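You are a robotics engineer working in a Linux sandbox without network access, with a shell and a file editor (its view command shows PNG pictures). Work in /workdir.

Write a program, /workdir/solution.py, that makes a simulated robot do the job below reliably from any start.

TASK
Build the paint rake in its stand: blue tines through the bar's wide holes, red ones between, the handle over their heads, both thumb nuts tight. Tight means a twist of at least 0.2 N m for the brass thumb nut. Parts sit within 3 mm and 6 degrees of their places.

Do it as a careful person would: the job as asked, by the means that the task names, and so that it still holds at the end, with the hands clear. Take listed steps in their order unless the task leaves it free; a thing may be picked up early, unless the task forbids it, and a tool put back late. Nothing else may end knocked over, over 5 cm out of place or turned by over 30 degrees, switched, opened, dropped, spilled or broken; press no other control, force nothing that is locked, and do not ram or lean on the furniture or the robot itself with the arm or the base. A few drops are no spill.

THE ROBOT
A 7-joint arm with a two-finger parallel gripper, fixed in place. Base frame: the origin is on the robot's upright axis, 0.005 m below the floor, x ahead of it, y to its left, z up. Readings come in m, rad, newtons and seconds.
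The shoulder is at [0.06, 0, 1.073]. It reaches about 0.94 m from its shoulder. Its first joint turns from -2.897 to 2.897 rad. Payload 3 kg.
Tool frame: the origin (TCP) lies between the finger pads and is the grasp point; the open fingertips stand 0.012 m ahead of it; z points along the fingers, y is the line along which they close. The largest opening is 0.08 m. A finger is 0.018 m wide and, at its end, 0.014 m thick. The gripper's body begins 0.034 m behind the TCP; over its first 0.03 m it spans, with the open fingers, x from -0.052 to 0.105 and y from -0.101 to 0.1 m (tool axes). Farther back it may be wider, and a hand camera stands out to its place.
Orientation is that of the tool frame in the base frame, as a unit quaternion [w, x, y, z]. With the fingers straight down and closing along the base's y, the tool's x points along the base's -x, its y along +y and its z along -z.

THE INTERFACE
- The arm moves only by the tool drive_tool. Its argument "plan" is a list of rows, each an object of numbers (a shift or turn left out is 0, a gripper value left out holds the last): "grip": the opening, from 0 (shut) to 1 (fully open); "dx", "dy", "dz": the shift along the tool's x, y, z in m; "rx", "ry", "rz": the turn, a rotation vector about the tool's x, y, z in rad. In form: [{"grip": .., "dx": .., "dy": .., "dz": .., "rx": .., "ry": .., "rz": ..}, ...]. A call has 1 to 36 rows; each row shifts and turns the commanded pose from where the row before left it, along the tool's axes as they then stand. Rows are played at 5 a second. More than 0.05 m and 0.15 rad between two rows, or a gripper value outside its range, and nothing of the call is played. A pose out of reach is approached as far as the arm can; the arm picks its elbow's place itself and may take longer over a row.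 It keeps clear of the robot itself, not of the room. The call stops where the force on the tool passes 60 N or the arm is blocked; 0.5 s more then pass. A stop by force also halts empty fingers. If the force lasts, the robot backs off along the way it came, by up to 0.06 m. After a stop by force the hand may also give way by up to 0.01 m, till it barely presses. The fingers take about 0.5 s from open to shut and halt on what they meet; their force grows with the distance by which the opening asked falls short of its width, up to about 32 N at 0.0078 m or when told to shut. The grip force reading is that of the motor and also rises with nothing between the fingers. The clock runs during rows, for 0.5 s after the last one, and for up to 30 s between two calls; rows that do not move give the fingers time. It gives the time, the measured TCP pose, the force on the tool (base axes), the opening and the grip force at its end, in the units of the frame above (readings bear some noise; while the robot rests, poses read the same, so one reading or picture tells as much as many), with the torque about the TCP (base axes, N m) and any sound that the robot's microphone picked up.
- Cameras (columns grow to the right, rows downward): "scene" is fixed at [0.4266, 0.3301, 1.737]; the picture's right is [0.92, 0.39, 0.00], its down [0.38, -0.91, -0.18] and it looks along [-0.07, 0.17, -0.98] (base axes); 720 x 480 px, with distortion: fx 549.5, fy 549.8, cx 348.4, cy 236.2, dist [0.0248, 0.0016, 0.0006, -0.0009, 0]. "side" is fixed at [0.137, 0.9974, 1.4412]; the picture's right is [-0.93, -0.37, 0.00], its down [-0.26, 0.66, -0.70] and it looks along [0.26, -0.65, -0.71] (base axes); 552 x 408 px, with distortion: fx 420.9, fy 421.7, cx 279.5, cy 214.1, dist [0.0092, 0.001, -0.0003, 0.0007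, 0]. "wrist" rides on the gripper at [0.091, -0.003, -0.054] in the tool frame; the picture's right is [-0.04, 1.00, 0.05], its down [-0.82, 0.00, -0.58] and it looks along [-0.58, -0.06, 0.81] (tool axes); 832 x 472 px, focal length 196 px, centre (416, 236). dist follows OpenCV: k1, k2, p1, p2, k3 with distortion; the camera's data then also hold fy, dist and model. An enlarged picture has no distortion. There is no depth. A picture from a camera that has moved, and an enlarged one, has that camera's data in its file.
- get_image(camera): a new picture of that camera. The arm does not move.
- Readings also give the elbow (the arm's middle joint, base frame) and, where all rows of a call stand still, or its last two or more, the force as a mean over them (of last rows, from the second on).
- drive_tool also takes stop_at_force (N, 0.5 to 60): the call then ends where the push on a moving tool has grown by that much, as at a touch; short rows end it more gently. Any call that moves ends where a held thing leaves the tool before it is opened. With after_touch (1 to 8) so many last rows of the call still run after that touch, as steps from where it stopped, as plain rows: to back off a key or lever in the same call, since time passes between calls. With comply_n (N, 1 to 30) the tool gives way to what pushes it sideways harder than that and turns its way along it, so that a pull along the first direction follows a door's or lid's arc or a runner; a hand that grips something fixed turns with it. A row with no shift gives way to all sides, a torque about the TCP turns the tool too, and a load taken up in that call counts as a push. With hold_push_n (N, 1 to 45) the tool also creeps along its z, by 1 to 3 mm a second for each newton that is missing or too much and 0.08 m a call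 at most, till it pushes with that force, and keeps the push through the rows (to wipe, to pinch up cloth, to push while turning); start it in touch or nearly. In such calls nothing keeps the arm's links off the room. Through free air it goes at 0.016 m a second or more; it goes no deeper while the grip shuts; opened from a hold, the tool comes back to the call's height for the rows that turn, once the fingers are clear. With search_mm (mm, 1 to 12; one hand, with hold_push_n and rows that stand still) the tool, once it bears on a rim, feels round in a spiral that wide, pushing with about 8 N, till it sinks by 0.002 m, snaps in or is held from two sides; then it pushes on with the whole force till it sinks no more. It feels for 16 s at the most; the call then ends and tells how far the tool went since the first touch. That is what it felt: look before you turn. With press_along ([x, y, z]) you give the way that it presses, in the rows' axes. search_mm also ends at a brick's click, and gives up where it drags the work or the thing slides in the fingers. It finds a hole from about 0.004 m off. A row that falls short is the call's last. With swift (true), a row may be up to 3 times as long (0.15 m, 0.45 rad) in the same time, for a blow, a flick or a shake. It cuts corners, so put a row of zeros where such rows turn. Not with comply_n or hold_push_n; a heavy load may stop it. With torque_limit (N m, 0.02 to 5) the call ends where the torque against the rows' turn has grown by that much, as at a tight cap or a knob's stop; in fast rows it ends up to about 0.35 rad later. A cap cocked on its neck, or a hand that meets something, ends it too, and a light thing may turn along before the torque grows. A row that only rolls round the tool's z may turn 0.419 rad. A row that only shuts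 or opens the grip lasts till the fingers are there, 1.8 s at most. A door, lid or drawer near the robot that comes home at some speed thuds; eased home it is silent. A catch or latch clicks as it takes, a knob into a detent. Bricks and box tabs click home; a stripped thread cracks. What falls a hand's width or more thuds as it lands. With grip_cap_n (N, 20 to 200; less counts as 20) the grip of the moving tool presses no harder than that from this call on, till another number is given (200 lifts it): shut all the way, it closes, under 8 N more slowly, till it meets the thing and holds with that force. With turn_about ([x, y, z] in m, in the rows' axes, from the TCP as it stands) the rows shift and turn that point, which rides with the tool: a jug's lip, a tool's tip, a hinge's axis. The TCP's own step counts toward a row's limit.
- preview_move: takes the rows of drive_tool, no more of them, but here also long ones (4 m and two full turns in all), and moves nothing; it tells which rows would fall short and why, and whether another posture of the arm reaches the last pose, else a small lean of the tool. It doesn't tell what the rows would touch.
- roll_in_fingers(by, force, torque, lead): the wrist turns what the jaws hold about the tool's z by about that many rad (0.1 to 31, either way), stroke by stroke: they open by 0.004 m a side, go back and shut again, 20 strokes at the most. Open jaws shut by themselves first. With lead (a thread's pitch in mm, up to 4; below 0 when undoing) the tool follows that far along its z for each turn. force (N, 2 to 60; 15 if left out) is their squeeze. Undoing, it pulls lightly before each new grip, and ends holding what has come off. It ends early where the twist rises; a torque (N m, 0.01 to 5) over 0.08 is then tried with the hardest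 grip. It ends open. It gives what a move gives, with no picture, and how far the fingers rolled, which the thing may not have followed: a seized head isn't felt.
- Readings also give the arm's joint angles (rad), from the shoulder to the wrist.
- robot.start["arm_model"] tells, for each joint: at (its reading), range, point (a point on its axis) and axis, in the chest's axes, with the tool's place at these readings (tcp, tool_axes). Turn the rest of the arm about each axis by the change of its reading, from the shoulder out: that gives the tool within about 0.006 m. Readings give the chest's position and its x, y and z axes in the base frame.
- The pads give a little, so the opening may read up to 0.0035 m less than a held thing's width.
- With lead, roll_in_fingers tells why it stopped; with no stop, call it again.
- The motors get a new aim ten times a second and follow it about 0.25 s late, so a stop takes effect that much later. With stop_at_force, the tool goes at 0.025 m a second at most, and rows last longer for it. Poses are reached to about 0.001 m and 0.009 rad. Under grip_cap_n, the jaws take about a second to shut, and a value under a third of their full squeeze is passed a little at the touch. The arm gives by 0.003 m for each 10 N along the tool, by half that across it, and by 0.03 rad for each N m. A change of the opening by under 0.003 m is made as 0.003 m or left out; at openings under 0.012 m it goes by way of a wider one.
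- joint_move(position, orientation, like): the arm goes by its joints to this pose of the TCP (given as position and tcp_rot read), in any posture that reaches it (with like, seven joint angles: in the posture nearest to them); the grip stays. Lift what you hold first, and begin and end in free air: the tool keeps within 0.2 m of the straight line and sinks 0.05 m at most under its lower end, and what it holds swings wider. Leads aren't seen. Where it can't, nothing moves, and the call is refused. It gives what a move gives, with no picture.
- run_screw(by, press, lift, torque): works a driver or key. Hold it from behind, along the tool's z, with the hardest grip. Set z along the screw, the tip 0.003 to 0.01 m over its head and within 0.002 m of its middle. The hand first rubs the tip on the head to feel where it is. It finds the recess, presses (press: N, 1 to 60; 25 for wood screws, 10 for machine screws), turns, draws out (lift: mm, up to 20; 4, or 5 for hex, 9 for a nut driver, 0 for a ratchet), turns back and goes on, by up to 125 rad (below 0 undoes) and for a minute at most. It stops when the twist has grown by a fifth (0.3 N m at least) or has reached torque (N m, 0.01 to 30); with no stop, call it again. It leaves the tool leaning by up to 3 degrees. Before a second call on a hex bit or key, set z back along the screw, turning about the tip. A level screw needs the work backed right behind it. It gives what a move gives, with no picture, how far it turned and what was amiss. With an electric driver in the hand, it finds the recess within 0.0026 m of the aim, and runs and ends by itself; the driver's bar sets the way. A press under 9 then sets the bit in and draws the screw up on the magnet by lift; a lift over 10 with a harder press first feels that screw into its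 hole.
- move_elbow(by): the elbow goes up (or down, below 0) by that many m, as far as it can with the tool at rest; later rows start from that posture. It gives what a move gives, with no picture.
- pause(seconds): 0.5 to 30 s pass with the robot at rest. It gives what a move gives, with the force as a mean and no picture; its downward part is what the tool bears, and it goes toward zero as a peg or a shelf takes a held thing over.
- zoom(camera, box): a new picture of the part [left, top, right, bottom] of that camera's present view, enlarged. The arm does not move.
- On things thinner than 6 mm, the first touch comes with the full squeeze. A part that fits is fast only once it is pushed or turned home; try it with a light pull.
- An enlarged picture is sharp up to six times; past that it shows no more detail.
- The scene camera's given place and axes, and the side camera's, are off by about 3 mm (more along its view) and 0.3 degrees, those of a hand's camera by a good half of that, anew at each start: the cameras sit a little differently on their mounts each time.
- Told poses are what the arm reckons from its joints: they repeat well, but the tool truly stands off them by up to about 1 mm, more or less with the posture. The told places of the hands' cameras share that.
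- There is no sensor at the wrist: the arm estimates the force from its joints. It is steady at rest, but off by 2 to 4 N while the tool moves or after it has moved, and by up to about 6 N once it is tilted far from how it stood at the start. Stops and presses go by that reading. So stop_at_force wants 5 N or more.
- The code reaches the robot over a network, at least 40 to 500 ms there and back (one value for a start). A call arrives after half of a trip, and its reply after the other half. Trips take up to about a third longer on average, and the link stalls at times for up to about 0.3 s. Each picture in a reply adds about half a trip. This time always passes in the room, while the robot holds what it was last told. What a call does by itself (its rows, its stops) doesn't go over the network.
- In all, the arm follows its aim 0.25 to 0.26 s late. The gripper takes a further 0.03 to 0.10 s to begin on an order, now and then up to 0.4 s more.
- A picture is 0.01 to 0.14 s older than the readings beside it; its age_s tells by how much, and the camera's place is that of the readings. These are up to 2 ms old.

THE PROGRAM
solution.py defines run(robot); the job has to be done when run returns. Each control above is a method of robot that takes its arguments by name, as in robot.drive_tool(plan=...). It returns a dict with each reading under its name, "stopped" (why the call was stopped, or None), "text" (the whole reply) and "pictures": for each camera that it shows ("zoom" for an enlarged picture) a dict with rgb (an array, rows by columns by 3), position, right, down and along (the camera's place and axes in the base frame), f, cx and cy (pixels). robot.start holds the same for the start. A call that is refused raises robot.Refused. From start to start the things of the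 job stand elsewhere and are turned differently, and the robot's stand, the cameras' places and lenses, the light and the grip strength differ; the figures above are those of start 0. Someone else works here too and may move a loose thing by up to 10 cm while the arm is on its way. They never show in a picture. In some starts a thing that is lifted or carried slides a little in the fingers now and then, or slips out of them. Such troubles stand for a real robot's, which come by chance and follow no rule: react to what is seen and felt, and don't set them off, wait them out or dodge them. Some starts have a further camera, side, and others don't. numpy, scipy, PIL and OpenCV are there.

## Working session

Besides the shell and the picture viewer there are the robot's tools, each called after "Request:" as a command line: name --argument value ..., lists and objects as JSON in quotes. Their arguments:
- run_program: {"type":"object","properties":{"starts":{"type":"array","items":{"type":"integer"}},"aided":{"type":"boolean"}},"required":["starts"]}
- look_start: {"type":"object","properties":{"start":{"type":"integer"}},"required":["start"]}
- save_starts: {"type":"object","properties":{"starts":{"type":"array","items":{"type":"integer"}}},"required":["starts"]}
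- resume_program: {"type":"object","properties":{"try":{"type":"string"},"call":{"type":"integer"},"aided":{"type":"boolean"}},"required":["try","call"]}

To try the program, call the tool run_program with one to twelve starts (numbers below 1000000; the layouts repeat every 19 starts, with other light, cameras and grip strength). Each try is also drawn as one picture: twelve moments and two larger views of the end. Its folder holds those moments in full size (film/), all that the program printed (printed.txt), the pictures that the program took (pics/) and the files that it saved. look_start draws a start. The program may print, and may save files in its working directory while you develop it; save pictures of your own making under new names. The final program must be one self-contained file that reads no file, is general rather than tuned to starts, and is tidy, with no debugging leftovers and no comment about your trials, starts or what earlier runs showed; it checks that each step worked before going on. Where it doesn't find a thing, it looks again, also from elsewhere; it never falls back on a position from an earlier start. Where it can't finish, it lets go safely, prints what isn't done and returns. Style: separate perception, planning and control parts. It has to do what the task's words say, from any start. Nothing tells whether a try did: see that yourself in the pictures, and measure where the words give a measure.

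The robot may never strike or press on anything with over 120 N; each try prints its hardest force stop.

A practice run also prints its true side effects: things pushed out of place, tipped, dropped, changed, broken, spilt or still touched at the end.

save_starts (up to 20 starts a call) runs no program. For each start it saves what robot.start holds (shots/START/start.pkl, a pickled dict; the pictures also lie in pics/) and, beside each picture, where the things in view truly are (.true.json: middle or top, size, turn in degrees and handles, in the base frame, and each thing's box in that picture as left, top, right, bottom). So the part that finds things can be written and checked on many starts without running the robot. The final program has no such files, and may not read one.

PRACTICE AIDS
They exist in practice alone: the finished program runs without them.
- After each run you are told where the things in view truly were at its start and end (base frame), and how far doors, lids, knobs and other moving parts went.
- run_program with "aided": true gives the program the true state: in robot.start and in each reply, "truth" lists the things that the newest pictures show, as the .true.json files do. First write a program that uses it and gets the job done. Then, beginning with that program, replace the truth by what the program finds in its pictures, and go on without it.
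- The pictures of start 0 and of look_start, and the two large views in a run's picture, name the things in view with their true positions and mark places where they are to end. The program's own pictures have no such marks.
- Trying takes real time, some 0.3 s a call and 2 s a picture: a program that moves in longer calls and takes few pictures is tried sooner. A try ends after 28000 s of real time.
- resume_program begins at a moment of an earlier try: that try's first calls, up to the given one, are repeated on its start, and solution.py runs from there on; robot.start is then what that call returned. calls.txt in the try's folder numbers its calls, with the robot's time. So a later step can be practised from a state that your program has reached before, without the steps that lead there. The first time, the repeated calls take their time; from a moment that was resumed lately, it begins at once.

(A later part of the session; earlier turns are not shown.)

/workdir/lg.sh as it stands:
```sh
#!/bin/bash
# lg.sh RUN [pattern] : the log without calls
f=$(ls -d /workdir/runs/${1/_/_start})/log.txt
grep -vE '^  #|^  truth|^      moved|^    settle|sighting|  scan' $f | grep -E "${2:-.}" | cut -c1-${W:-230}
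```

Request:
run_program --starts '[135,146,147,149,150,151,152,153,154,155,156,157]'

```text
start 135: the program ran to its end; ended at 697 s after 484 calls; force stops 0; side effects: none; picture: runs/039_start135/film.png
truly, at the start (base frame, m): grey rake stand middle [0.388, 0.603, 0.749], turned -34.0 degrees; rake bar middle [0.343, 0.526, 0.742], turned -33.0 degrees; broad blue tine middle [0.181, 0.726, 0.751], turned -104.0 degrees; fine red tine middle [0.145, 0.734, 0.751], turned 125.0 degrees; fine red tine middle [0.217, 0.719, 0.751], turned 169.0 degrees; fine red tine middle [0.189, 0.766, 0.751], turned -108.0 degrees; fine red tine middle [0.225, 0.759, 0.751], turned 77.0 degrees; broad blue tine middle [0.153, 0.773, 0.751], turned -86.0 degrees; rake handle middle [0.57, 0.372, 0.738], turned -29.0 degrees; brass thumb nut middle [0.644, 0.558, 0.727], turned 21.0 degrees; brass thumb nut middle [0.6, 0.433, 0.727], turned 29.0 degrees; tine block middle [0.185, 0.746, 0.743], turned -11.0 degrees
truly, at the end (base frame, m): grey rake stand middle [0.388, 0.604, 0.749], turned -34.0 degrees; rake bar middle [0.389, 0.603, 0.791], turned -35.0 degrees; broad blue tine middle [0.336, 0.64, 0.768], turned -91.0 degrees; fine red tine middle [0.379, 0.611, 0.768], turned 176.0 degrees; fine red tine middle [0.357, 0.625, 0.768], turned -152.0 degrees; fine red tine middle [0.421, 0.581, 0.768], turned -125.0 degrees; fine red tine middle [0.4, 0.596, 0.768], turned 66.0 degrees; broad blue tine middle [0.442, 0.566, 0.768], turned -94.0 degrees; rake handle middle [0.39, 0.603, 0.811], turned -35.0 degrees; brass thumb nut middle [0.313, 0.656, 0.807], turned 119.0 degrees; brass thumb nut middle [0.465, 0.55, 0.807], turned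 8.0 degrees; white-tipped stir stick middle [0.56, 0.661, 0.786], turned 152.0 degrees; white paint cup middle [0.576, 0.653, 0.767], turned -48.0 degrees; rubber dabber middle [0.415, 0.818, 0.76], turned -29.0 degrees; tall clear cup middle [0.585, 0.807, 0.771], turned -88.0 degrees; tine block middle [0.186, 0.746, 0.743], turned -12.0 degrees
the handle: the part does not lie as it was seen
The nuts held twists of 0.46 and 0.38 N m.
The rake is built and both nuts are tight.

start 146: the program ran to its end; ended at 623 s after 450 calls; force stops 0; side effects: none; picture: runs/039_start146/film.png
truly, at the start (base frame, m): grey rake stand middle [0.345, 0.649, 0.716], turned -45.0 degrees; rake bar middle [0.278, 0.558, 0.709], turned -27.0 degrees; broad blue tine middle [0.123, 0.717, 0.717], turned -37.0 degrees; fine red tine middle [0.097, 0.742, 0.717], turned 85.0 degrees; fine red tine middle [0.148, 0.691, 0.717], turned -116.0 degrees; fine red tine middle [0.151, 0.745, 0.717], turned -32.0 degrees; fine red tine middle [0.176, 0.72, 0.717], turned 80.0 degrees; broad blue tine middle [0.125, 0.771, 0.717], turned -173.0 degrees; rake handle middle [0.498, 0.458, 0.705], turned -31.0 degrees; brass thumb nut middle [0.533, 0.601, 0.695], turned -49.0 degrees; brass thumb nut middle [0.481, 0.554, 0.695], turned -84.0 degrees; tine block middle [0.137, 0.731, 0.71], turned -45.0 degrees
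truly, at the end (base frame, m): grey rake stand middle [0.348, 0.651, 0.716], turned -48.0 degrees; rake bar middle [0.347, 0.651, 0.755], turned -49.0 degrees; broad blue tine middle [0.305, 0.699, 0.733], turned -37.0 degrees; fine red tine middle [0.356, 0.642, 0.733], turned 10.0 degrees; fine red tine middle [0.322, 0.68, 0.733], turned -51.0 degrees; fine red tine middle [0.373, 0.623, 0.733], turned -37.0 degrees; fine red tine middle [0.339, 0.661, 0.733], turned 73.0 degrees; broad blue tine middle [0.389, 0.604, 0.733], turned -174.0 degrees; rake handle middle [0.348, 0.651, 0.774], turned -49.0 degrees; brass thumb nut middle [0.288, 0.719, 0.77], turned -10.0 degrees; brass thumb nut middle [0.407, 0.583, 0.769], turned -117.0 degrees; white-tipped stir stick middle [0.519, 0.759, 0.756], turned -167.0 degrees; white paint cup middle [0.536, 0.763, 0.736], turned -7.0 degrees; rubber dabber middle [0.355, 0.861, 0.728], turned -33.0 degrees; tine block middle [0.137, 0.732, 0.71], turned -45.0 degrees; teaspoon middle [0.252, 0.919, 0.698], turned -29.0 degrees
The nuts held twists of 0.85 and 0.51 N m.
The rake is built and both nuts are tight.

start 147: the program crashed; ended at 1421 s after 953 calls; force stops 0; side effects: rake nut is still touched; picture: runs/039_start147/film.png
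truly, at the start (base frame, m): grey rake stand middle [0.701, 0.316, 0.951], turned -68.0 degrees; rake bar middle [0.581, 0.252, 0.942], turned -55.0 degrees; broad blue tine middle [0.55, 0.512, 0.953], turned -174.0 degrees; fine red tine middle [0.517, 0.538, 0.953], turned 109.0 degrees; fine red tine middle [0.582, 0.485, 0.953], turned 106.0 degrees; fine red tine middle [0.578, 0.547, 0.953], turned -74.0 degrees; fine red tine middle [0.611, 0.521, 0.953], turned 66.0 degrees; broad blue tine middle [0.546, 0.573, 0.953], turned 105.0 degrees; rake handle middle [0.82, 0.001, 0.937], turned -38.0 degrees; brass thumb nut middle [0.847, 0.187, 0.921], turned -44.0 degrees; brass thumb nut middle [0.891, 0.118, 0.921], turned -75.0 degrees
truly, at the end (base frame, m): grey rake stand middle [0.703, 0.316, 0.951], turned -65.0 degrees; rake bar middle [0.703, 0.316, 1.007], turned -65.0 degrees; broad blue tine middle [0.672, 0.382, 0.976], turned -166.0 degrees; fine red tine middle [0.684, 0.356, 0.976], turned 171.0 degrees; fine red tine middle [0.696, 0.33, 0.976], turned 148.0 degrees; fine red tine middle [0.717, 0.31, 0.976], turned -58.0 degrees; fine red tine middle [0.721, 0.277, 0.976], turned 98.0 degrees; broad blue tine middle [0.733, 0.251, 0.976], turned 104.0 degrees; rake handle middle [0.703, 0.316, 1.035], turned 115.0 degrees; brass thumb nut middle [0.747, 0.223, 1.029], turned -32.0 degrees; brass thumb nut middle [0.659, 0.41, 1.029], turned -49.0 degrees; tine block middle [0.564, 0.529, 0.943], turned -39.0 degrees; rubber dabber middle [0.805, 0.485, 0.96], turned -49.0 degrees; teaspoon middle [0.709, 0.584, 0.926], turned -45.0 degrees; fork middle [0.756, 0.595, 0.929], turned -49.0 degrees; tool tray middle [0.788, 0.595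, 0.923], turned -49.0 degrees
the first nut: a move was cut short (stopped in row 5: the held thing left the tool; the commanded pose is now the measured one)
the second nut: the nut does not run down its thread
the second nut: the nut does not run down its thread
CRASH - _S['t0'] > globals().get('_LIMIT', 2000) and args[0] not in ('CRASH', 'END'): raise _Limit('development time limit')
                                                                                                    ^^^^^^^^^^^^^^^^^^^^^^^^^^^^^^^^^^^^^^
<run_path>._Limit: development time limit

Traceback (most recent call last):
  File "solution.py", line 2247, in run
    trace('END real', _time.time() - t0, 'pics', _S['pics'])
    ~~~~~^^^^^^^^^^^^^^^^^^^^^^^^^^^^^^^^^^^^^^^^^^^^^^^^^^^
  File "solution.py", line 2252, in trace
    if _time.time() - _S['t0'] > globals().get('_LIMIT', 2000) and args[0] not in ('CRASH', 'END'): raise _Limit('development time limit')
                                                                                                    ^^^^^^^^^^^^^^^^^^^^^^^^^^^^^^^^^^^^^^
<run_path>._Limit: development time limit

start 149: the program ran to its end; ended at 655 s after 451 calls; force stops 0; side effects: none; picture: runs/039_start149/film.png
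truly, at the start (base frame, m): grey rake stand middle [0.594, 0.247, 0.817], turned -66.0 degrees; rake bar middle [0.485, 0.236, 0.809], turned -63.0 degrees; broad blue tine middle [0.459, 0.506, 0.819], turned -70.0 degrees; fine red tine middle [0.432, 0.538, 0.819], turned 46.0 degrees; fine red tine middle [0.485, 0.475, 0.819], turned 20.0 degrees; fine red tine middle [0.493, 0.536, 0.819], turned -177.0 degrees; fine red tine middle [0.52, 0.504, 0.819], turned -43.0 degrees; broad blue tine middle [0.467, 0.567, 0.819], turned 139.0 degrees; rake handle middle [0.648, 0.008, 0.805], turned -55.0 degrees; brass thumb nut middle [0.74, 0.114, 0.792], turned -24.0 degrees; brass thumb nut middle [0.712, 0.212, 0.792], turned -66.0 degrees
truly, at the end (base frame, m): grey rake stand middle [0.594, 0.247, 0.817], turned -66.0 degrees; rake bar middle [0.594, 0.248, 0.864], turned -66.0 degrees; broad blue tine middle [0.565, 0.315, 0.838], turned -51.0 degrees; fine red tine middle [0.588, 0.262, 0.838], turned 85.0 degrees; fine red tine middle [0.576, 0.288, 0.838], turned 59.0 degrees; fine red tine middle [0.612, 0.208, 0.838], turned -178.0 degrees; fine red tine middle [0.6, 0.235, 0.838], turned -43.0 degrees; broad blue tine middle [0.623, 0.182, 0.838], turned 139.0 degrees; rake handle middle [0.594, 0.249, 0.886], turned -66.0 degrees; brass thumb nut middle [0.552, 0.342, 0.882], turned 108.0 degrees; brass thumb nut middle [0.636, 0.154, 0.881], turned 42.0 degrees; white-tipped stir stick middle [0.833, 0.349, 0.852], turned 97.0 degrees; white paint cup middle [0.835, 0.331, 0.832], turned -103.0 degrees; rubber dabber middle [0.716, 0.478, 0.829], turned -42.0 degrees; tine block middle [0.476, 0.521, 0.81], turned -50.0 degrees; teaspoon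 middle [0.612, 0.562, 0.796], turned -38.0 degrees
The nuts held twists of 0.44 and 0.34 N m.
The rake is built and both nuts are tight.

start 150: the program ran to its end; ended at 709 s after 402 calls; force stops 0; side effects: none; picture: runs/039_start150/film.png
truly, at the start (base frame, m): grey rake stand middle [0.572, 0.514, 0.829], turned -36.0 degrees; rake bar middle [0.39, 0.499, 0.821], turned -43.0 degrees; broad blue tine middle [0.344, 0.657, 0.831], turned 156.0 degrees; fine red tine middle [0.32, 0.69, 0.831], turned -171.0 degrees; fine red tine middle [0.369, 0.623, 0.831], turned -139.0 degrees; fine red tine middle [0.381, 0.683, 0.831], turned 129.0 degrees; fine red tine middle [0.405, 0.65, 0.831], turned -137.0 degrees; broad blue tine middle [0.357, 0.717, 0.831], turned -30.0 degrees; rake handle middle [0.69, 0.227, 0.817], turned -30.0 degrees; brass thumb nut middle [0.733, 0.381, 0.803], turned 108.0 degrees; brass thumb nut middle [0.686, 0.354, 0.803], turned -67.0 degrees
truly, at the end (base frame, m): grey rake stand middle [0.573, 0.513, 0.829], turned -36.0 degrees; rake bar middle [0.573, 0.513, 0.877], turned -37.0 degrees; broad blue tine middle [0.515, 0.556, 0.85], turned 131.0 degrees; fine red tine middle [0.585, 0.504, 0.85], turned 157.0 degrees; fine red tine middle [0.538, 0.539, 0.85], turned 177.0 degrees; fine red tine middle [0.608, 0.487, 0.85], turned 131.0 degrees; fine red tine middle [0.561, 0.521, 0.85], turned -108.0 degrees; broad blue tine middle [0.632, 0.469, 0.85], turned -32.0 degrees; rake handle middle [0.573, 0.513, 0.899], turned -37.0 degrees; brass thumb nut middle [0.49, 0.575, 0.895], turned -118.0 degrees; brass thumb nut middle [0.656, 0.45, 0.894], turned 38.0 degrees;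 white-tipped stir stick middle [0.719, 0.559, 0.865], turned 157.0 degrees; white paint cup middle [0.736, 0.552, 0.844], turned -43.0 degrees; rubber dabber middle [0.573, 0.661, 0.836], turned -49.0 degrees; plastic paint spreader middle [0.64, 0.728, 0.804], turned -47.0 degrees; tall clear cup middle [0.827, 0.629, 0.855], turned -99.0 degrees
The nuts held twists of 0.74 and 0.39 N m.
The rake is built and both nuts are tight.

start 151: the program ran to its end; ended at 731 s after 539 calls; force stops 0; side effects: none; picture: runs/039_start151/film.png
truly, at the start (base frame, m): grey rake stand middle [0.365, 0.473, 0.798], turned -36.0 degrees; rake bar middle [0.318, 0.381, 0.79], turned -46.0 degrees; broad blue tine middle [0.243, 0.619, 0.8], turned -85.0 degrees; fine red tine middle [0.218, 0.645, 0.8], turned -34.0 degrees; fine red tine middle [0.267, 0.594, 0.8], turned 19.0 degrees; fine red tine middle [0.271, 0.646, 0.8], turned 16.0 degrees; fine red tine middle [0.295, 0.621, 0.8], turned -158.0 degrees; broad blue tine middle [0.246, 0.672, 0.8], turned -100.0 degrees; rake handle middle [0.508, 0.209, 0.785], turned -49.0 degrees; brass thumb nut middle [0.512, 0.318, 0.772], turned -101.0 degrees; brass thumb nut middle [0.538, 0.403, 0.772], turned -49.0 degrees; brush pot middle [0.749, 0.151, 0.818], turned 138.0 degrees; white-tipped stir stick middle [0.587, 0.516, 0.832], turned 161.0 degrees; white paint cup middle [0.604, 0.51, 0.812], turned -39.0 degrees
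truly, at the end (base frame, m): grey rake stand middle [0.369, 0.47, 0.798], turned -36.0 degrees; rake bar middle [0.369, 0.47, 0.847], turned -36.0 degrees; broad blue tine middle [0.319, 0.506, 0.82], turned -116.0 degrees; fine red tine middle [0.359, 0.477, 0.82], turned -91.0 degrees; fine red tine middle [0.339, 0.491, 0.82], turned 101.0 degrees; fine red tine middle [0.399, 0.448, 0.82], turned 18.0 degrees; fine red tine middle [0.379, 0.463, 0.82], turned -159.0 degrees; broad blue tine middle [0.419, 0.433, 0.82], turned -93.0 degrees; rake handle middle [0.369, 0.47, 0.869], turned -36.0 degrees; brass thumb nut middle [0.441, 0.418, 0.864], turned -56.0 degrees; brass thumb nut middle [0.298, 0.521, 0.864], turned 64.0 degrees; white-tipped stir stick middle [0.587, 0.516, 0.832], turned 161.0 degrees; white paint cup middle [0.604, 0.51, 0.812], turned -39.0 degrees; rubber dabber middle [0.451, 0.643, 0.803], turned -48.0 degrees; tall clear cup middle [0.636, 0.636, 0.825], turned 2.0 degrees; tine block middle [0.257, 0.633, 0.791], turned -46.0 degrees
tightening the nuts: a nut is not on its stud
tightening the nuts: a nut is not on its stud
tightening the nuts: a nut is not on its stud
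tightening the nuts: a nut is not on its stud
tightening the nuts: a nut is not on its stud
tightening the nuts: a nut is not on its stud
tightening the nuts: a nut is not on its stud
tightening the nuts: a nut is not on its stud
Not done: tightening the nuts, the last check

start 152: the program ran to its end; ended at 850 s after 481 calls; force stops 0; side effects: none; picture: runs/039_start152/film.png
truly, at the start (base frame, m): grey rake stand middle [0.459, 0.591, 0.756], turned -28.0 degrees; rake bar middle [0.61, 0.335, 0.748], turned 145.0 degrees; broad blue tine middle [0.248, 0.681, 0.757], turned -91.0 degrees; fine red tine middle [0.224, 0.708, 0.757], turned 120.0 degrees; fine red tine middle [0.272, 0.655, 0.757], turned -164.0 degrees; fine red tine middle [0.277, 0.708, 0.757], turned 4.0 degrees; fine red tine middle [0.301, 0.682, 0.757], turned 27.0 degrees; broad blue tine middle [0.253, 0.735, 0.757], turned 152.0 degrees; rake handle middle [0.342, 0.478, 0.745], turned -34.0 degrees; brass thumb nut middle [0.67, 0.47, 0.733], turned -23.0 degrees; brass thumb nut middle [0.619, 0.545, 0.733], turned 6.0 degrees; tine block middle [0.263, 0.695, 0.749], turned -47.0 degrees; white-tipped stir stick middle [0.687, 0.638, 0.792], turned 179.0 degrees; white paint cup middle [0.705, 0.637, 0.772], turned -21.0 degrees
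truly, at the end (base frame, m): grey rake stand middle [0.46, 0.59, 0.756], turned -28.0 degrees; rake bar middle [0.461, 0.59, 0.799], turned 151.0 degrees; broad blue tine middle [0.405, 0.62, 0.775], turned -110.0 degrees; fine red tine middle [0.472, 0.584, 0.775], turned 72.0 degrees; fine red tine middle [0.428, 0.608, 0.775], turned 136.0 degrees; fine red tine middle [0.494, 0.572, 0.775], turned 32.0 degrees; fine red tine middle [0.45, 0.596, 0.775], turned 56.0 degrees; broad blue tine middle [0.516, 0.56, 0.775], turned 151.0 degrees; rake handle middle [0.461, 0.59, 0.819], turned -29.0 degrees; brass thumb nut middle [0.382, 0.633, 0.814], turned 127.0 degrees; brass thumb nut middle [0.539, 0.547, 0.814], turned 149.0 degrees; white-tipped stir stick middle [0.687, 0.638, 0.792], turned 179.0 degrees; rubber dabber middle [0.528, 0.783, 0.764], turned 2.0 degrees; teaspoon middle [0.402, 0.77, 0.736], turned 6.0 degrees; tall clear cup middle [0.65, 0.754, 0.775], turned -80.0 degrees; white paint cup middle [0.705, 0.637, 0.772], turned -21.0 degrees
the second nut: the fingers missed the part
The nuts held twists of 0.46 and 0.41 N m.
The rake is built and both nuts are tight.

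start 153: the program ran to its end; ended at 631 s after 453 calls; force stops 0; side effects: none; picture: runs/039_start153/film.png
truly, at the start (base frame, m): grey rake stand middle [0.571, 0.33, 0.855], turned -63.0 degrees; rake bar middle [0.452, 0.329, 0.847], turned -58.0 degrees; broad blue tine middle [0.395, 0.508, 0.857], turned -4.0 degrees; fine red tine middle [0.371, 0.54, 0.857], turned -50.0 degrees; fine red tine middle [0.42, 0.477, 0.857], turned -81.0 degrees; fine red tine middle [0.43, 0.535, 0.857], turned -133.0 degrees; fine red tine middle [0.455, 0.504, 0.857], turned 88.0 degrees; broad blue tine middle [0.405, 0.567, 0.857], turned 116.0 degrees; rake handle middle [0.608, 0.064, 0.843], turned -62.0 degrees; brass thumb nut middle [0.73, 0.175, 0.831], turned -38.0 degrees; brass thumb nut middle [0.66, 0.08, 0.831], turned -85.0 degrees; tine block middle [0.413, 0.522, 0.848], turned -52.0 degrees; rubber dabber middle [0.671, 0.503, 0.87], turned -64.0 degrees
truly, at the end (base frame, m): grey rake stand middle [0.577, 0.331, 0.855], turned -67.0 degrees; rake bar middle [0.577, 0.33, 0.9], turned -68.0 degrees; broad blue tine middle [0.551, 0.396, 0.875], turned 16.0 degrees; fine red tine middle [0.572, 0.344, 0.875], turned -6.0 degrees; fine red tine middle [0.56, 0.369, 0.875], turned -157.0 degrees; fine red tine middle [0.593, 0.292, 0.875], turned -138.0 degrees; fine red tine middle [0.582, 0.318, 0.875], turned 95.0 degrees; broad blue tine middle [0.604, 0.266, 0.875], turned 109.0 degrees; rake handle middle [0.578, 0.331, 0.921], turned -68.0 degrees; brass thumb nut middle [0.615, 0.238, 0.916], turned -157.0 degrees; brass thumb nut middle [0.539, 0.423, 0.916], turned -75.0 degrees; rubber dabber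 middle [0.671, 0.503, 0.87], turned -64.0 degrees; white-tipped stir stick middle [0.841, 0.332, 0.889], turned 82.0 degrees; white paint cup middle [0.838, 0.315, 0.87], turned -118.0 degrees; plastic paint spreader middle [0.745, 0.546, 0.833], turned -62.0 degrees; tine block middle [0.414, 0.523, 0.848], turned -52.0 degrees
The nuts held twists of 0.36 and 0.35 N m.
The rake is built and both nuts are tight.

start 154: the program ran to its end; ended at 782 s after 437 calls; force stops 0; side effects: none; picture: runs/039_start154/film.png
truly, at the start (base frame, m): grey rake stand middle [0.388, 0.603, 0.749], turned -34.0 degrees; rake bar middle [0.343, 0.526, 0.742], turned -33.0 degrees; broad blue tine middle [0.181, 0.726, 0.751], turned -104.0 degrees; fine red tine middle [0.145, 0.734, 0.751], turned 125.0 degrees; fine red tine middle [0.218, 0.719, 0.751], turned 169.0 degrees; fine red tine middle [0.189, 0.766, 0.751], turned -108.0 degrees; fine red tine middle [0.226, 0.759, 0.751], turned 77.0 degrees; broad blue tine middle [0.153, 0.773, 0.751], turned -86.0 degrees; rake handle middle [0.57, 0.372, 0.738], turned -29.0 degrees; brass thumb nut middle [0.644, 0.558, 0.727], turned 21.0 degrees; brass thumb nut middle [0.6, 0.433, 0.727], turned 29.0 degrees; white-tipped stir stick middle [0.56, 0.661, 0.786], turned 152.0 degrees; white paint cup middle [0.576, 0.653, 0.767], turned -48.0 degrees
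truly, at the end (base frame, m): grey rake stand middle [0.389, 0.603, 0.749], turned -34.0 degrees; rake bar middle [0.389, 0.603, 0.791], turned -35.0 degrees; broad blue tine middle [0.336, 0.64, 0.768], turned -85.0 degrees; fine red tine middle [0.379, 0.611, 0.768], turned 176.0 degrees; fine red tine middle [0.357, 0.625, 0.768], turned -139.0 degrees; fine red tine middle [0.421, 0.58, 0.768], turned -120.0 degrees; fine red tine middle [0.4, 0.595, 0.768], turned 59.0 degrees; broad blue tine middle [0.443, 0.566, 0.768], turned -91.0 degrees; rake handle middle [0.389, 0.603, 0.811], turned -35.0 degrees; brass thumb nut middle [0.314, 0.655, 0.807], turned -45.0 degrees; brass thumb nut middle [0.465, 0.55, 0.807], turned 91.0 degrees; white-tipped stir stick middle [0.56, 0.661, 0.786], turned 152.0 degrees; white paint cup middle [0.576, 0.653, 0.767], turned -48.0 degrees; rubber dabber middle [0.415, 0.818, 0.76], turned -29.0 degrees; tall clear cup middle [0.585, 0.807, 0.771], turned -88.0 degrees; tine block middle [0.185, 0.747, 0.743], turned -11.0 degrees
The nuts held twists of 0.54 and 0.37 N m.
The rake is built and both nuts are tight.

start 155: the program ran to its end; ended at 753 s after 408 calls; force stops 0; side effects: none; picture: runs/039_start155/film.png
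truly, at the start (base frame, m): grey rake stand middle [0.464, 0.527, 0.826], turned -31.0 degrees; rake bar middle [0.346, 0.417, 0.818], turned -44.0 degrees; broad blue tine middle [0.232, 0.655, 0.828], turned -36.0 degrees; fine red tine middle [0.202, 0.687, 0.828], turned -45.0 degrees; fine red tine middle [0.262, 0.623, 0.828], turned 105.0 degrees; fine red tine middle [0.267, 0.688, 0.828], turned -20.0 degrees; fine red tine middle [0.297, 0.656, 0.828], turned -6.0 degrees; broad blue tine middle [0.237, 0.72, 0.828], turned 168.0 degrees; rake handle middle [0.639, 0.188, 0.814], turned -35.0 degrees; brass thumb nut middle [0.642, 0.331, 0.8], turned -102.0 degrees; brass thumb nut middle [0.672, 0.262, 0.8], turned 69.0 degrees; tine block middle [0.25, 0.672, 0.819], turned -47.0 degrees; rubber dabber middle [0.462, 0.694, 0.832], turned -65.0 degrees
truly, at the end (base frame, m): grey rake stand middle [0.464, 0.527, 0.826], turned -31.0 degrees; rake bar middle [0.463, 0.528, 0.876], turned -32.0 degrees; broad blue tine middle [0.398, 0.568, 0.848], turned -59.0 degrees; fine red tine middle [0.476, 0.519, 0.848], turned -87.0 degrees; fine red tine middle [0.424, 0.552, 0.848], turned 67.0 degrees; fine red tine middle [0.503, 0.503, 0.848], turned -22.0 degrees; fine red tine middle [0.45, 0.536, 0.848], turned -21.0 degrees; broad blue tine middle [0.528, 0.487, 0.848], turned 167.0 degrees; rake handle middle [0.463, 0.528, 0.899], turned -32.0 degrees; brass thumb nut middle [0.557, 0.47, 0.894], turned -90.0 degrees; brass thumb nut middle [0.37, 0.585, 0.894], turned -168.0 degrees; white-tipped stir stick middle [0.652, 0.556, 0.866], turned 157.0 degrees; rubber dabber middle [0.462, 0.694, 0.832], turned -65.0 degrees; white paint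 cup middle [0.67, 0.549, 0.845], turned -43.0 degrees; plastic paint spreader middle [0.548, 0.74, 0.8], turned -63.0 degrees; tall clear cup middle [0.695, 0.699, 0.85], turned -25.0 degrees
The nuts held twists of 0.37 and 0.49 N m.
The rake is built and both nuts are tight.

start 156: the program ran to its end; ended at 616 s after 386 calls; force stops 0; side effects: none; picture: runs/039_start156/film.png
truly, at the start (base frame, m): grey rake stand middle [0.38, 0.692, 0.774], turned -32.0 degrees; rake bar middle [0.303, 0.555, 0.767], turned -31.0 degrees; broad blue tine middle [0.145, 0.715, 0.776], turned 72.0 degrees; fine red tine middle [0.117, 0.741, 0.776], turned 106.0 degrees; fine red tine middle [0.174, 0.69, 0.776], turned 47.0 degrees; fine red tine middle [0.173, 0.747, 0.776], turned -151.0 degrees; fine red tine middle [0.202, 0.721, 0.776], turned -151.0 degrees; broad blue tine middle [0.145, 0.772, 0.776], turned 82.0 degrees; rake handle middle [0.573, 0.405, 0.763], turned -37.0 degrees; brass thumb nut middle [0.543, 0.609, 0.75], turned -33.0 degrees; brass thumb nut middle [0.62, 0.516, 0.75], turned -53.0 degrees; tine block middle [0.159, 0.731, 0.768], turned -42.0 degrees
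truly, at the end (base frame, m): grey rake stand middle [0.38, 0.692, 0.774], turned -32.0 degrees; rake bar middle [0.381, 0.691, 0.821], turned -32.0 degrees; broad blue tine middle [0.325, 0.728, 0.795], turned 43.0 degrees; fine red tine middle [0.392, 0.684, 0.795], turned 55.0 degrees; fine red tine middle [0.347, 0.713, 0.795], turned -14.0 degrees; fine red tine middle [0.415, 0.67, 0.795], turned -152.0 degrees; fine red tine middle [0.37, 0.699, 0.795], turned -153.0 degrees; broad blue tine middle [0.437, 0.655, 0.795], turned 81.0 degrees; rake handle middle [0.381, 0.692, 0.843], turned -33.0 degrees; brass thumb nut middle [0.462, 0.64, 0.837], turned 39.0 degrees; brass thumb nut middle [0.3, 0.743, 0.838], turned -163.0 degrees; rubber dabber middle [0.434, 0.888, 0.785], turned 5.0 degrees; white-tipped stir stick middle [0.617, 0.727, 0.804], turned 172.0 degrees; teaspoon middle [0.316, 0.869, 0.753], turned 9.0 degrees; fork middle [0.331, 0.905, 0.755], turned 5.0 degrees; white paint cup middle [0.633, 0.724, 0.786], turned -28.0 degrees
tightening the nuts: a nut is not on its stud
The nuts held twists of 0.35 and 0.45 N m.
The rake is built and both nuts are tight.

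start 157: the program ran to its end; ended at 794 s after 464 calls; force stops 0; side effects: none; picture: runs/039_start157/film.png
truly, at the start (base frame, m): grey rake stand middle [0.48, 0.446, 0.887], turned -40.0 degrees; rake bar middle [0.311, 0.455, 0.878], turned -36.0 degrees; broad blue tine middle [0.31, 0.618, 0.889], turned -84.0 degrees; fine red tine middle [0.277, 0.639, 0.889], turned -28.0 degrees; fine red tine middle [0.343, 0.597, 0.889], turned -67.0 degrees; fine red tine middle [0.333, 0.654, 0.889], turned 125.0 degrees; fine red tine middle [0.366, 0.633, 0.889], turned -167.0 degrees; broad blue tine middle [0.3, 0.675, 0.889], turned 71.0 degrees; rake handle middle [0.541, 0.295, 0.874], turned -37.0 degrees; brass thumb nut middle [0.678, 0.351, 0.86], turned -25.0 degrees; brass thumb nut middle [0.619, 0.328, 0.86], turned 3.0 degrees; tine block middle [0.322, 0.636, 0.879], turned -33.0 degrees
truly, at the end (base frame, m): grey rake stand middle [0.476, 0.444, 0.887], turned -39.0 degrees; rake bar middle [0.476, 0.445, 0.937], turned 140.0 degrees; broad blue tine middle [0.423, 0.489, 0.909], turned -50.0 degrees; fine red tine middle [0.465, 0.454, 0.909], turned 39.0 degrees; fine red tine middle [0.444, 0.471, 0.909], turned -18.0 degrees; fine red tine middle [0.507, 0.42, 0.909], turned 127.0 degrees; fine red tine middle [0.486, 0.437, 0.909], turned -163.0 degrees; broad blue tine middle [0.529, 0.402, 0.909], turned 68.0 degrees; rake handle middle [0.477, 0.445, 0.961], turned -40.0 degrees; brass thumb nut middle [0.401, 0.507, 0.956], turned -138.0 degrees; brass thumb nut middle [0.551, 0.383, 0.955], turned 107.0 degrees; white-tipped stir stick middle [0.666, 0.546, 0.919], turned 111.0 degrees;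 white paint cup middle [0.672, 0.53, 0.899], turned -88.0 degrees; rubber dabber middle [0.515, 0.654, 0.902], turned -65.0 degrees; tine block middle [0.321, 0.635, 0.879], turned -32.0 degrees; plastic paint spreader middle [0.591, 0.696, 0.861], turned -63.0 degrees
the bar in the stand: the bar is not in the stand
The nuts held twists of 0.70 and 0.41 N m.
The rake is built and both nuts are tight.
```

```bash
cd /workdir && ./lg.sh 039_151 | sed -n '/STEP the first nut/,$p' | grep -vE 'option|stroke' | head -70
```

```text
STEP the first nut at call 177 real 249 cpu 15
inspect nut [pic 45 rec 54] <nut [511.83 317.22 765.53] yaw 0.00 tilt 0.0 sup 0.96>
  last look [pic 46 rec 55] <nut [511.76 316.29 765.97] yaw -0.00 tilt 0.0 sup 1.00> [ 0.21 -0.72 -0.07]
  in hand [pic 47 rec 56] <nut [438.04 420.71 894.38] yaw 98.81 tilt 0.3 sup 0.96> [ 0.   -0.   13.73] [-0.08 -0.43 13.8 ] [-0.24 -0.04  0.  ]
  in hand [pic 48 rec 57] <nut [438.21 421.01 894.22] yaw 167.64 tilt 0.3 sup 0.94> [-0.08 -0.43 13.8 ] [-0.16 -0.46 13.83] [-0.19 -0.06  0.  ]
  stud [pic 47 rec 58] <stud [438.04 421.31 822.27] yaw 144.42 tilt 0.0 sup 0.98> [-0.04  0.55 -0.26]
  stud [pic 48 rec 59] <stud [438.04 421.31 822.27] yaw 144.42 tilt 0.0 sup 0.98>
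  nut down [ 0.13  0.02 -8.82]
  nut on stud [pic 49 rec 60] <nut [438.8  420.42 862.49] yaw 0.00 tilt 0.0 sup 0.96> gap 4.67 [ 0.27 -0.12 13.96]
  nut on stud [pic 50 rec 61] <nut [439.21 419.65 859.56] yaw 0.00 tilt 0.0 sup 0.96> gap 1.74 [ 0.1  -0.48 15.45]
STEP the second nut at call 237 real 370 cpu 17
inspect nut [pic 51 rec 62] <nut [537.38 402.04 765.53] yaw 0.00 tilt 0.0 sup 0.98>
  last look [pic 52 rec 63] <nut [536.5  401.52 766.06] yaw -0.00 tilt 0.0 sup 0.97> [-0.59 -0.28 -0.04]
  in hand [pic 53 rec 64] <nut [295.95 523.7  894.47] yaw 99.29 tilt 0.7 sup 0.96> [-0.    0.   12.74] [-0.14 -0.39 12.81] [-0.29  0.61  0.  ]
  in hand [pic 54 rec 65] <nut [294.37 523.87 893.68] yaw 168.26 tilt 0.1 sup 0.96> [-0.14 -0.39 12.81] [-0.24 -0.46 12.85] [-0.1   0.49 -0.  ]
  stud [pic 53 rec 66] <stud [295.79 523.42 822.48] yaw 144.42 tilt 0.0 sup 0.93> [ 1.26 -0.56 -0.06]
  stud [pic 54 rec 67] <stud [295.79 523.42 822.48] yaw 144.42 tilt 0.0 sup 0.93>
  nut down [ 0.37  0.22 -8.54]
  nut on stud [pic 55 rec 68] <nut [295.86 521.99 863.23] yaw 0.00 tilt 0.0 sup 0.96> gap 5.41 [ 0.19  0.93 13.21]
  nut on stud [pic 56 rec 69] <nut [297.02 521.34 860.25] yaw 0.00 tilt 0.0 sup 0.96> gap 2.43 [ 0.82 -1.1  15.01]
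  nut on stud [pic 57 rec 70] <nut [297.49 520.9  858.26] yaw 0.00 tilt 0.0 sup 0.94> gap 0.44 [ 0.47 -0.25 15.47]
STEP tightening the nuts at call 334 real 558 cpu 22
  track stand [pic 58 rec 71] <stand [367.52 470.58 765.99] yaw 144.43 tilt 0.0 sup 0.74>
  track bar [pic 58 rec 72] <bar [366.29 472.12 822.46] yaw 144.60 tilt 0.0 sup 0.74> [ 1.03  0.7  -0.07]
  nut on stud [pic 59 rec 73] <nut [440.82 419.16 859.25] yaw 144.60 tilt 0.0 sup 0.98> gap 1.50 [ 2.48 -1.08 40.35]
  nut on stud [pic 60 rec 74] <nut [438.92 418.86 858.81] yaw 144.60 tilt 0.0 sup 0.96> gap 1.06 [ 1.81  0.1  14.11]
  nut on stud [pic 61 rec 75] <nut [438.24 418.41 858.67] yaw 144.60 tilt 0.0 sup 0.97> gap 0.93 [ 0.75 -0.44 14.69]
  track stand [pic 62 rec 76] <stand [367.29 470.66 765.44] yaw 144.34 tilt 0.0 sup 0.70>
  track bar [pic 62 rec 77] <bar [365.84 471.53 822.23] yaw 144.31 tilt 0.0 sup 0.78> [ 0.03  0.74 -0.23]
  nut on stud [pic 63 rec 78] <nut [440.05 417.98 858.22] yaw 144.31 tilt 0.0 sup 0.99> gap 0.70 [ 2.76 -1.83 40.26]
    wind 0.12 [0.11 0.02 0.11 0.05 0.17 0.13 0.11 0.19 0.13 0.2  0.21 0.14 0.03 0.13 0.07] 0.05
  nut on stud [pic 64 rec 79] <nut [438.46 418.45 858.18] yaw 144.31 tilt 0.0 sup 0.96> gap 0.66 [ 1.59  0.59 14.71]
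    wind 0.09 [0.12 0.09 0.1  0.09 0.14 0.25 0.05 0.09 0.18 0.23 0.26 0.1  0.27 0.11 0.35 0.39 0.5 ] 0.30
  nut on stud [pic 65 rec 80] <nut [437.81 418.56 857.64] yaw 144.31 tilt 0.0 sup 0.96> gap 0.12 [ 1.02 -0.11 14.4 ]
    wind 0.08 [0.33 0.35 0.39 0.31] 0.25
  nut on stud [pic 66 rec 81] <nut [440.56 418.74 857.38] yaw 144.31 tilt 0.0 sup 0.96> gap -0.14 [ 2.18 -0.51 14.12]
tightened -100 [0.   0.05 0.3  0.25] <nut [440.56 418.74 857.38] yaw 144.31 tilt 0.0 sup 0.96>
  track stand [pic 67 rec 82] <stand [367.61 470.16 765.92] yaw 144.40 tilt 0.0 sup 0.75>
  track bar [pic 67 rec 83] <bar [365.91 471.42 822.12] yaw 144.18 tilt 0.0 sup 0.75> [-0.12  0.06 -0.12]
  nut on stud [pic 68 rec 84] <nut [297.42 521.09 858.25] yaw 144.18 tilt 0.0 sup 0.97> gap 0.85 [ 2.58 -2.1  41.36]
    wind 0.16 [0.3  0.37 0.28 0.36 0.3  0.24 0.34 0.31 0.26 0.13 0.31 0.36 0.25 0.25] 0.18
  nut on stud [pic 69 rec 85] <nut [297.62 520.27 858.03] yaw 144.18 tilt 0.0 sup 0.96> gap 0.63 [ 0.31 -0.   14.1 ]
    wind 0.14 [0.41 0.33 0.19 0.43 0.42 0.34 0.15 0.44 0.4  0.36 0.21 0.39 0.25 0.28] 0.26
  nut on stud [pic 70 rec 86] <nut [298.05 520.12 858.43] yaw 144.18 tilt 0.0 sup 0.96> gap 1.03 [-0.15 -0.47 13.61]
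    wind 0.14 [0.41 0.26 0.31 0.48 0.33 0.19 0.32 0.45 0.38 0.19 0.39 0.4  0.23 0.15] 0.28
  nut on stud [pic 71 rec 87] <nut [298.31 519.66 858.29] yaw 144.18 tilt 0.0 sup 0.96> gap 0.88 [ 0.18 -0.01 13.6 ]
tightened 100 [0.   0.18 0.26 0.28] <nut [298.31 519.66 858.29] yaw 144.18 tilt 0.0 sup 0.96>
  track stand [pic 72 rec 88] <stand [368.51 469.33 765.79] yaw 144.39 tilt 0.0 sup 0.74>
  track bar [pic 72 rec 89] <bar [365.4  471.59 822.21] yaw 144.23 tilt 0.0 sup 0.76> [0.51 0.16 0.1 ]
  nut on stud [pic 73 rec 90] <nut [434.56 419.59 863.23] yaw 144.23 tilt 0.0 sup 0.32> gap 5.73 [-0.93  2.68 36.45]
TROUBLE tightening the nuts a nut is not on its stud
AGAIN tightening the nuts at call 489 real 819 cpu 25
  track stand [pic 74 rec 91] <stand [368.63 469.47 765.67] yaw 144.36 tilt 0.0 sup 0.72>
  track bar [pic 74 rec 92] <bar [365.65 471.72 822.15] yaw 144.27 tilt 0.0 sup 0.78> [-0.12 -0.26 -0.06]
  nut on stud [pic 75 rec 93] <nut [437.58 420.35 857.82] yaw 144.27 tilt 0.0 sup 0.30> gap 0.38 [ 0.18 -0.23 41.34]
TROUBLE tightening the nuts a nut is not on its stud
AGAIN tightening the nuts at call 496 real 826 cpu 25
  track stand [pic 76 rec 94] <stand [368.3  469.39 765.49] yaw 144.34 tilt 0.0 sup 0.72>
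  track bar [pic 76 rec 95] <bar [365.44 471.45 822.22] yaw 144.23 tilt 0.0 sup 0.73> [0.01 0.35 0.07]
  nut on stud [pic 77 rec 96] <nut [437.41 420.36 857.28] yaw 144.23 tilt 0.0 sup 0.31> gap -0.23 [-0.5  -0.17 42.24]
TROUBLE tightening the nuts a nut is not on its stud
AGAIN tightening the nuts at call 503 real 833 cpu 26
  track stand [pic 78 rec 97] <stand [368.63 469.33 765.67] yaw 144.38 tilt 0.0 sup 0.73>
  track bar [pic 78 rec 98] <bar [365.19 471.71 822.42] yaw 144.27 tilt 0.0 sup 0.70> [ 0.35 -0.07  0.2 ]
  nut on stud [pic 79 rec 99] <nut [437.65 420.29 858.02] yaw 144.27 tilt 0.0 sup 0.29> gap 0.31 [ 0.27 -0.75 41.88]
TROUBLE tightening the nuts a nut is not on its stud
AGAIN tightening the nuts at call 510 real 840 cpu 26
  track stand [pic 80 rec 100] <stand [368.48 469.24 765.77] yaw 144.38 tilt 0.0 sup 0.71>
  track bar [pic 80 rec 101] <bar [365.4  471.5  822.29] yaw 144.25 tilt 0.0 sup 0.75> [-0.29  0.05 -0.13]
  nut on stud [pic 81 rec 102] <nut [437.7  419.99 857.8 ] yaw 144.25 tilt 0.0 sup 0.30> gap 0.22 [ 0.08 -0.6  41.43]
```

```bash
cd /workdir && W=200 ./lg.sh 039_147 | sed -n '/STEP the handle/,$p' | grep -vE 'option' | awk '/stroke/{printf "%s ", $NF; next} {print}' | head -70
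```

```text
STEP the handle at call 156 real 242 cpu 14
  track stand [pic 40 rec 47] <stand [700.66 316.33 912.91] yaw 112.37 tilt 0.0 sup 0.67>
  track bar [pic 40 rec 48] <bar [700.79 317.4  978.75] yaw 112.32 tilt 0.0 sup 0.94> [ 0.54 -0.22 -0.04]
inspect handle [pic 41 rec 49] <handle [820.52   1.95 913.28] yaw 141.89 tilt 0.0 sup 0.94>
  last look [pic 42 rec 50] <handle [820.91   1.77 912.91] yaw 141.89 tilt 0.0 sup 0.98> [ 0.21 -0.17  0.  ]
  in hand [pic 43 rec 51] <handle [ 700.91  317.08 1067.78] yaw 112.00 tilt 0.3 sup 0.82> [-15.16   0.    32.62] [-15.48   0.58  32.3 ] [ 0.08 -0.   -0.02]
  down [-0.15  0.08  0.05]
  track stand [pic 44 rec 52] <stand [700.77 316.57 913.28] yaw 112.34 tilt 0.0 sup 0.70>
  track bar [pic 44 rec 53] <bar [701.11 317.31 978.59] yaw 112.37 tilt 0.0 sup 0.90> [-0.2  -0.26 -0.16]
handle seated [pic 44 rec 54] <handle [ 701.52  318.32 1010.13] yaw 112.11 tilt 0.8 sup 0.93> [ 0.78 -0.76  0.55]
STEP the first nut at call 179 real 286 cpu 15
inspect nut [pic 45 rec 55] <nut [890.83 118.31 913.28] yaw 69.21 tilt 0.0 sup 0.87>
  two views [pic 45 rec 56] <nut [890.87 118.42 913.32] yaw 70.01 tilt 0.4 sup 0.93> -0.02
  two views [pic 46 rec 57] <nut [890.87 118.42 913.32] yaw 70.01 tilt 0.4 sup 0.93>
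  last look [pic 47 rec 58] <nut [890.55 118.17 913.54] yaw 70.00 tilt 0.0 sup 0.94> [-0.23 -0.15  0.16]
TROUBLE the first nut a move was cut short (stopped in row 5: the held thing left the tool; the commanded pose is now the measured one)
AGAIN the first nut at call 191 real 310 cpu 21
  track stand [pic 48 rec 59] <stand [700.78 316.73 913.2 ] yaw 112.32 tilt 0.0 sup 0.68>
  track bar [pic 48 rec 60] <bar [701.13 317.44 978.46] yaw 112.37 tilt 0.0 sup 0.89> [ 0.1  -0.07 -0.13]
  nut on stud [pic 49 rec 61] <nut [ 741.44  221.84 1017.12] yaw 112.37 tilt 0.0 sup 0.33> gap -1.87 [-0.28 -0.72 43.8 ]
  candidates nut [pic 50 rec 62] <nut [846.79 187.56 913.28] yaw 21.20 tilt 0.0 sup 0.96>
inspect nut [pic 50 rec 63] <nut [846.79 187.56 913.28] yaw 21.20 tilt 0.0 sup 0.96>
  last look [pic 51 rec 64] <nut [847.08 187.62 913.49] yaw 21.20 tilt 0.0 sup 0.94> [0.32 0.08 0.16]
inspect nut [pic 52 rec 65] <nut [621.95 191.76 913.3 ] yaw 29.82 tilt 0.2 sup 0.95>
  two views [pic 52 rec 66] <nut [621.93 191.63 912.94] yaw 42.44 tilt 0.2 sup 0.95> -0.36
  two views [pic 53 rec 67] <nut [621.93 191.63 912.94] yaw 42.44 tilt 0.2 sup 0.95>
  last look [pic 54 rec 68] <nut [622.31 191.75 913.23] yaw 42.44 tilt 0.0 sup 0.96> [0.31 0.15 0.27]
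  in hand [pic 55 rec 69] <nut [ 740.38  222.15 1057.34] yaw -12.08 tilt 0.4 sup 0.94> [-0.    0.   12.57] [ 0.11  0.51 12.4 ] [ 0.16 -0.06  0.  ]
  in hand [pic 56 rec 70] <nut [ 740.64  221.84 1057.95] yaw 57.03 tilt 0.3 sup 0.95> [ 0.11  0.51 12.4 ] [ 0.18  0.56 12.34] [ 0.08 -0.27 -0.  ]
  stud [pic 55 rec 71] <stud [740.33 221.41 978.64] yaw 112.37 tilt 0.0 sup 0.97> [-0.35  0.07  0.18]
  stud [pic 56 rec 72] <stud [740.33 221.41 978.64] yaw 112.37 tilt 0.0 sup 0.97>
  nut down [-0.74  0.01 -9.09]
1.50   nut on stud [pic 57 rec 73] <nut [ 739.99  221.63 1026.38] yaw 0.00 tilt 0.0 sup 0.95> gap 7.39 [ 0.54  0.85 11.98]
4.60 4.60 4.60 4.43   nut on stud [pic 58 rec 74] <nut [ 740.38  221.69 1022.7 ] yaw 0.00 tilt 0.0 sup 0.95> gap 3.71 [ 0.05  0.34 15.38]
4.60 4.60 2.82   nut on stud [pic 59 rec 75] <nut [ 740.25  221.87 1020.42] yaw 0.00 tilt 0.0 sup 0.96> gap 1.43 [ 0.16 -0.01 15.12]
STEP the second nut at call 269 real 495 cpu 31
  candidates nut [pic 60 rec 76] <nut [862.76 -70.35 942.99] yaw 118.66 tilt 9.3 sup 0.60>
  candidates nut [pic 61 rec 77] <nut [ 890.46 -106.8   932.48] yaw -9.64 tilt 179.8 sup 0.79>
inspect nut [pic 61 rec 78] <nut [ 890.46 -106.8   932.48] yaw -9.64 tilt 179.8 sup 0.79>
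  two views [pic 61 rec 79] <nut [ 892.77 -107.5   929.5 ] yaw -26.54 tilt 179.8 sup 0.80> -0.51
  two views [pic 62 rec 80] <nut [ 892.77 -107.5   929.5 ] yaw -26.54 tilt 179.8 sup 0.80>
  last look [pic 63 rec 81] <nut [ 892.04 -107.84  930.12] yaw -26.54 tilt 179.8 sup 0.89> [-0.73 -0.34  0.1 ]
  candidates nut [pic 64 rec 82] <nut [531.24 306.1  931.4 ] yaw 107.98 tilt 84.0 sup 0.71>
inspect nut [pic 64 rec 83] <nut [531.24 306.1  931.4 ] yaw 107.98 tilt 84.0 sup 0.71>
  two views [pic 64 rec 84] <nut [533.74 306.41 927.07] yaw -96.56 tilt 90.3 sup 0.80> 0.42
  two views [pic 65 rec 85] <nut [533.74 306.41 927.07] yaw -96.56 tilt 90.3 sup 0.80>
  last look [pic 66 rec 86] <nut [533.56 306.31 926.7 ] yaw -96.56 tilt 90.3 sup 0.88> [-0.19 -0.1   0.05]
  candidates nut [pic 67 rec 87] <nut [580.92 288.02 913.28] yaw 0.00 tilt 0.0 sup 0.98>
inspect nut [pic 67 rec 88] <nut [580.92 288.02 913.28] yaw 0.00 tilt 0.0 sup 0.98>
  last look [pic 68 rec 89] <nut [580.49 287.61 913.87] yaw -0.00 tilt 0.0 sup 0.96> [-0.08 -0.23 -0.01]
  in hand [pic 69 rec 90] <nut [ 660.98  414.4  1057.39] yaw -12.13 tilt 0.4 sup 0.95> [ 0.   -0.   12.83] [ 0.05  0.51 12.98] [0.17 0.17 0.  ]
  in hand [pic 70 rec 91] <nut [ 660.84  413.7  1058.15] yaw 56.91 tilt 0.2 sup 0.94> [ 0.05  0.51 12.98] [ 0.09  0.54 12.97] [0.1  0.15 0.  ]
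  stud [pic 69 rec 92] <stud [661.27 413.83 978.74] yaw 112.37 tilt 0.0 sup 0.96> [0.04 0.24 0.28]
  stud [pic 70 rec 93] <stud [661.27 413.83 978.74] yaw 112.37 tilt 0.0 sup 0.96>
  nut down [-0.27 -0.07 -8.83]
1.50   nut on stud [pic 71 rec 94] <nut [ 661.66  413.81 1026.64] yaw 0.00 tilt 0.0 sup 0.95> gap 7.66 [ 0.04  0.51 12.98]
4.60 4.61 4.60 4.42   nut on stud [pic 72 rec 95] <nut [ 661.8   413.68 1023.22] yaw 0.00 tilt 0.0 sup 0.96> gap 4.23 [ 0.37  0.23 15.36]
4.60 4.60 1.79 0.21 0.22 0.52 0.05 0.18 0.22 0.20 0.86 0.24   nut on stud [pic 73 rec 96] <nut [ 661.34  412.89 1021.46] yaw 0.00 tilt 0.0 sup 0.95> gap 2.47 [-0.7   0.32 14.5 ]
0.22 0.24 0.25 0.23 0.24 0.13 0.25 0.26 0.22 0.92 0.24 0.26   nut on stud [pic 74 rec 97] <nut [ 660.88  413.4  1021.32] yaw 0.00 tilt 0.0 sup 0.95> gap 2.33 [ 0.04  0.15 14.97]
0.26 0.32 0.26 0.28 0.45 0.77 0.21 0.32 0.11 0.25 0.21 0.20   nut on stud [pic 75 rec 98] <nut [ 662.43  413.34 1021.24] yaw 0.00 tilt 0.0 sup 0.91> gap 2.25 [ 1.06  1.47 14.79]
0.55 0.11 0.25 0.21 0.25 0.22 0.21 0.22 0.24 0.24 0.31 0.27   nut on stud [pic 76 rec 99] <nut [ 660.53  412.11 1021.55] yaw 0.00 tilt 0.0 sup 0.95> gap 2.57 [-2.5  -0.76 14.91]
TROUBLE the second nut the nut does not run down its thread
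AGAIN the second nut at call 590 real 1202 cpu 63
  track stand [pic 77 rec 100] <stand [701.27 317.53 913.2 ] yaw 113.29 tilt 0.0 sup 0.68>
  track bar [pic 77 rec 101] <bar [701.15 317.32 978.43] yaw 113.62 tilt 0.0 sup 0.84> [-0.51 -0.14 -0.03]
  nut on stud [pic 78 rec 102] <nut [ 659.61  411.76 1021.97] yaw 113.62 tilt 0.0 sup 0.96> gap 3.02 [ 0.37  0.34 39.42]
0.26 0.21 0.25 0.23 0.24 0.24 0.30 0.21 0.25 0.24 0.13 0.26   nut on stud [pic 79 rec 103] <nut [ 660.45  412.34 1021.52] yaw 113.62 tilt 0.0 sup 0.95> gap 2.56 [ 0.74  1.06 15.34]
0.15 0.26 0.29 0.21 0.19 0.21 0.29 0.32 0.31 0.13 0.42 0.08   nut on stud [pic 80 rec 104] <nut [ 660.94  411.84 1021.14] yaw 113.62 tilt 0.0 sup 0.95> gap 2.19 [-0.93 -0.32 14.71]
0.19 0.16 0.21 0.24 0.23 0.27 0.22 0.08 0.39 0.07 0.67 0.28   nut on stud [pic 81 rec 105] <nut [ 660.14  410.68 1021.35] yaw 113.62 tilt 0.0 sup 0.95> gap 2.40 [-1.32 -0.12 13.99]
0.30 0.26 0.78 0.27 0.07 0.19 0.49 0.06 0.20 0.21 0.16 0.23   nut on stud [pic 82 rec 106] <nut [ 659.92  410.8  1021.35] yaw 113.62 tilt 0.0 sup 0.96> gap 2.39 [-1.08 -0.2  14.19]
```

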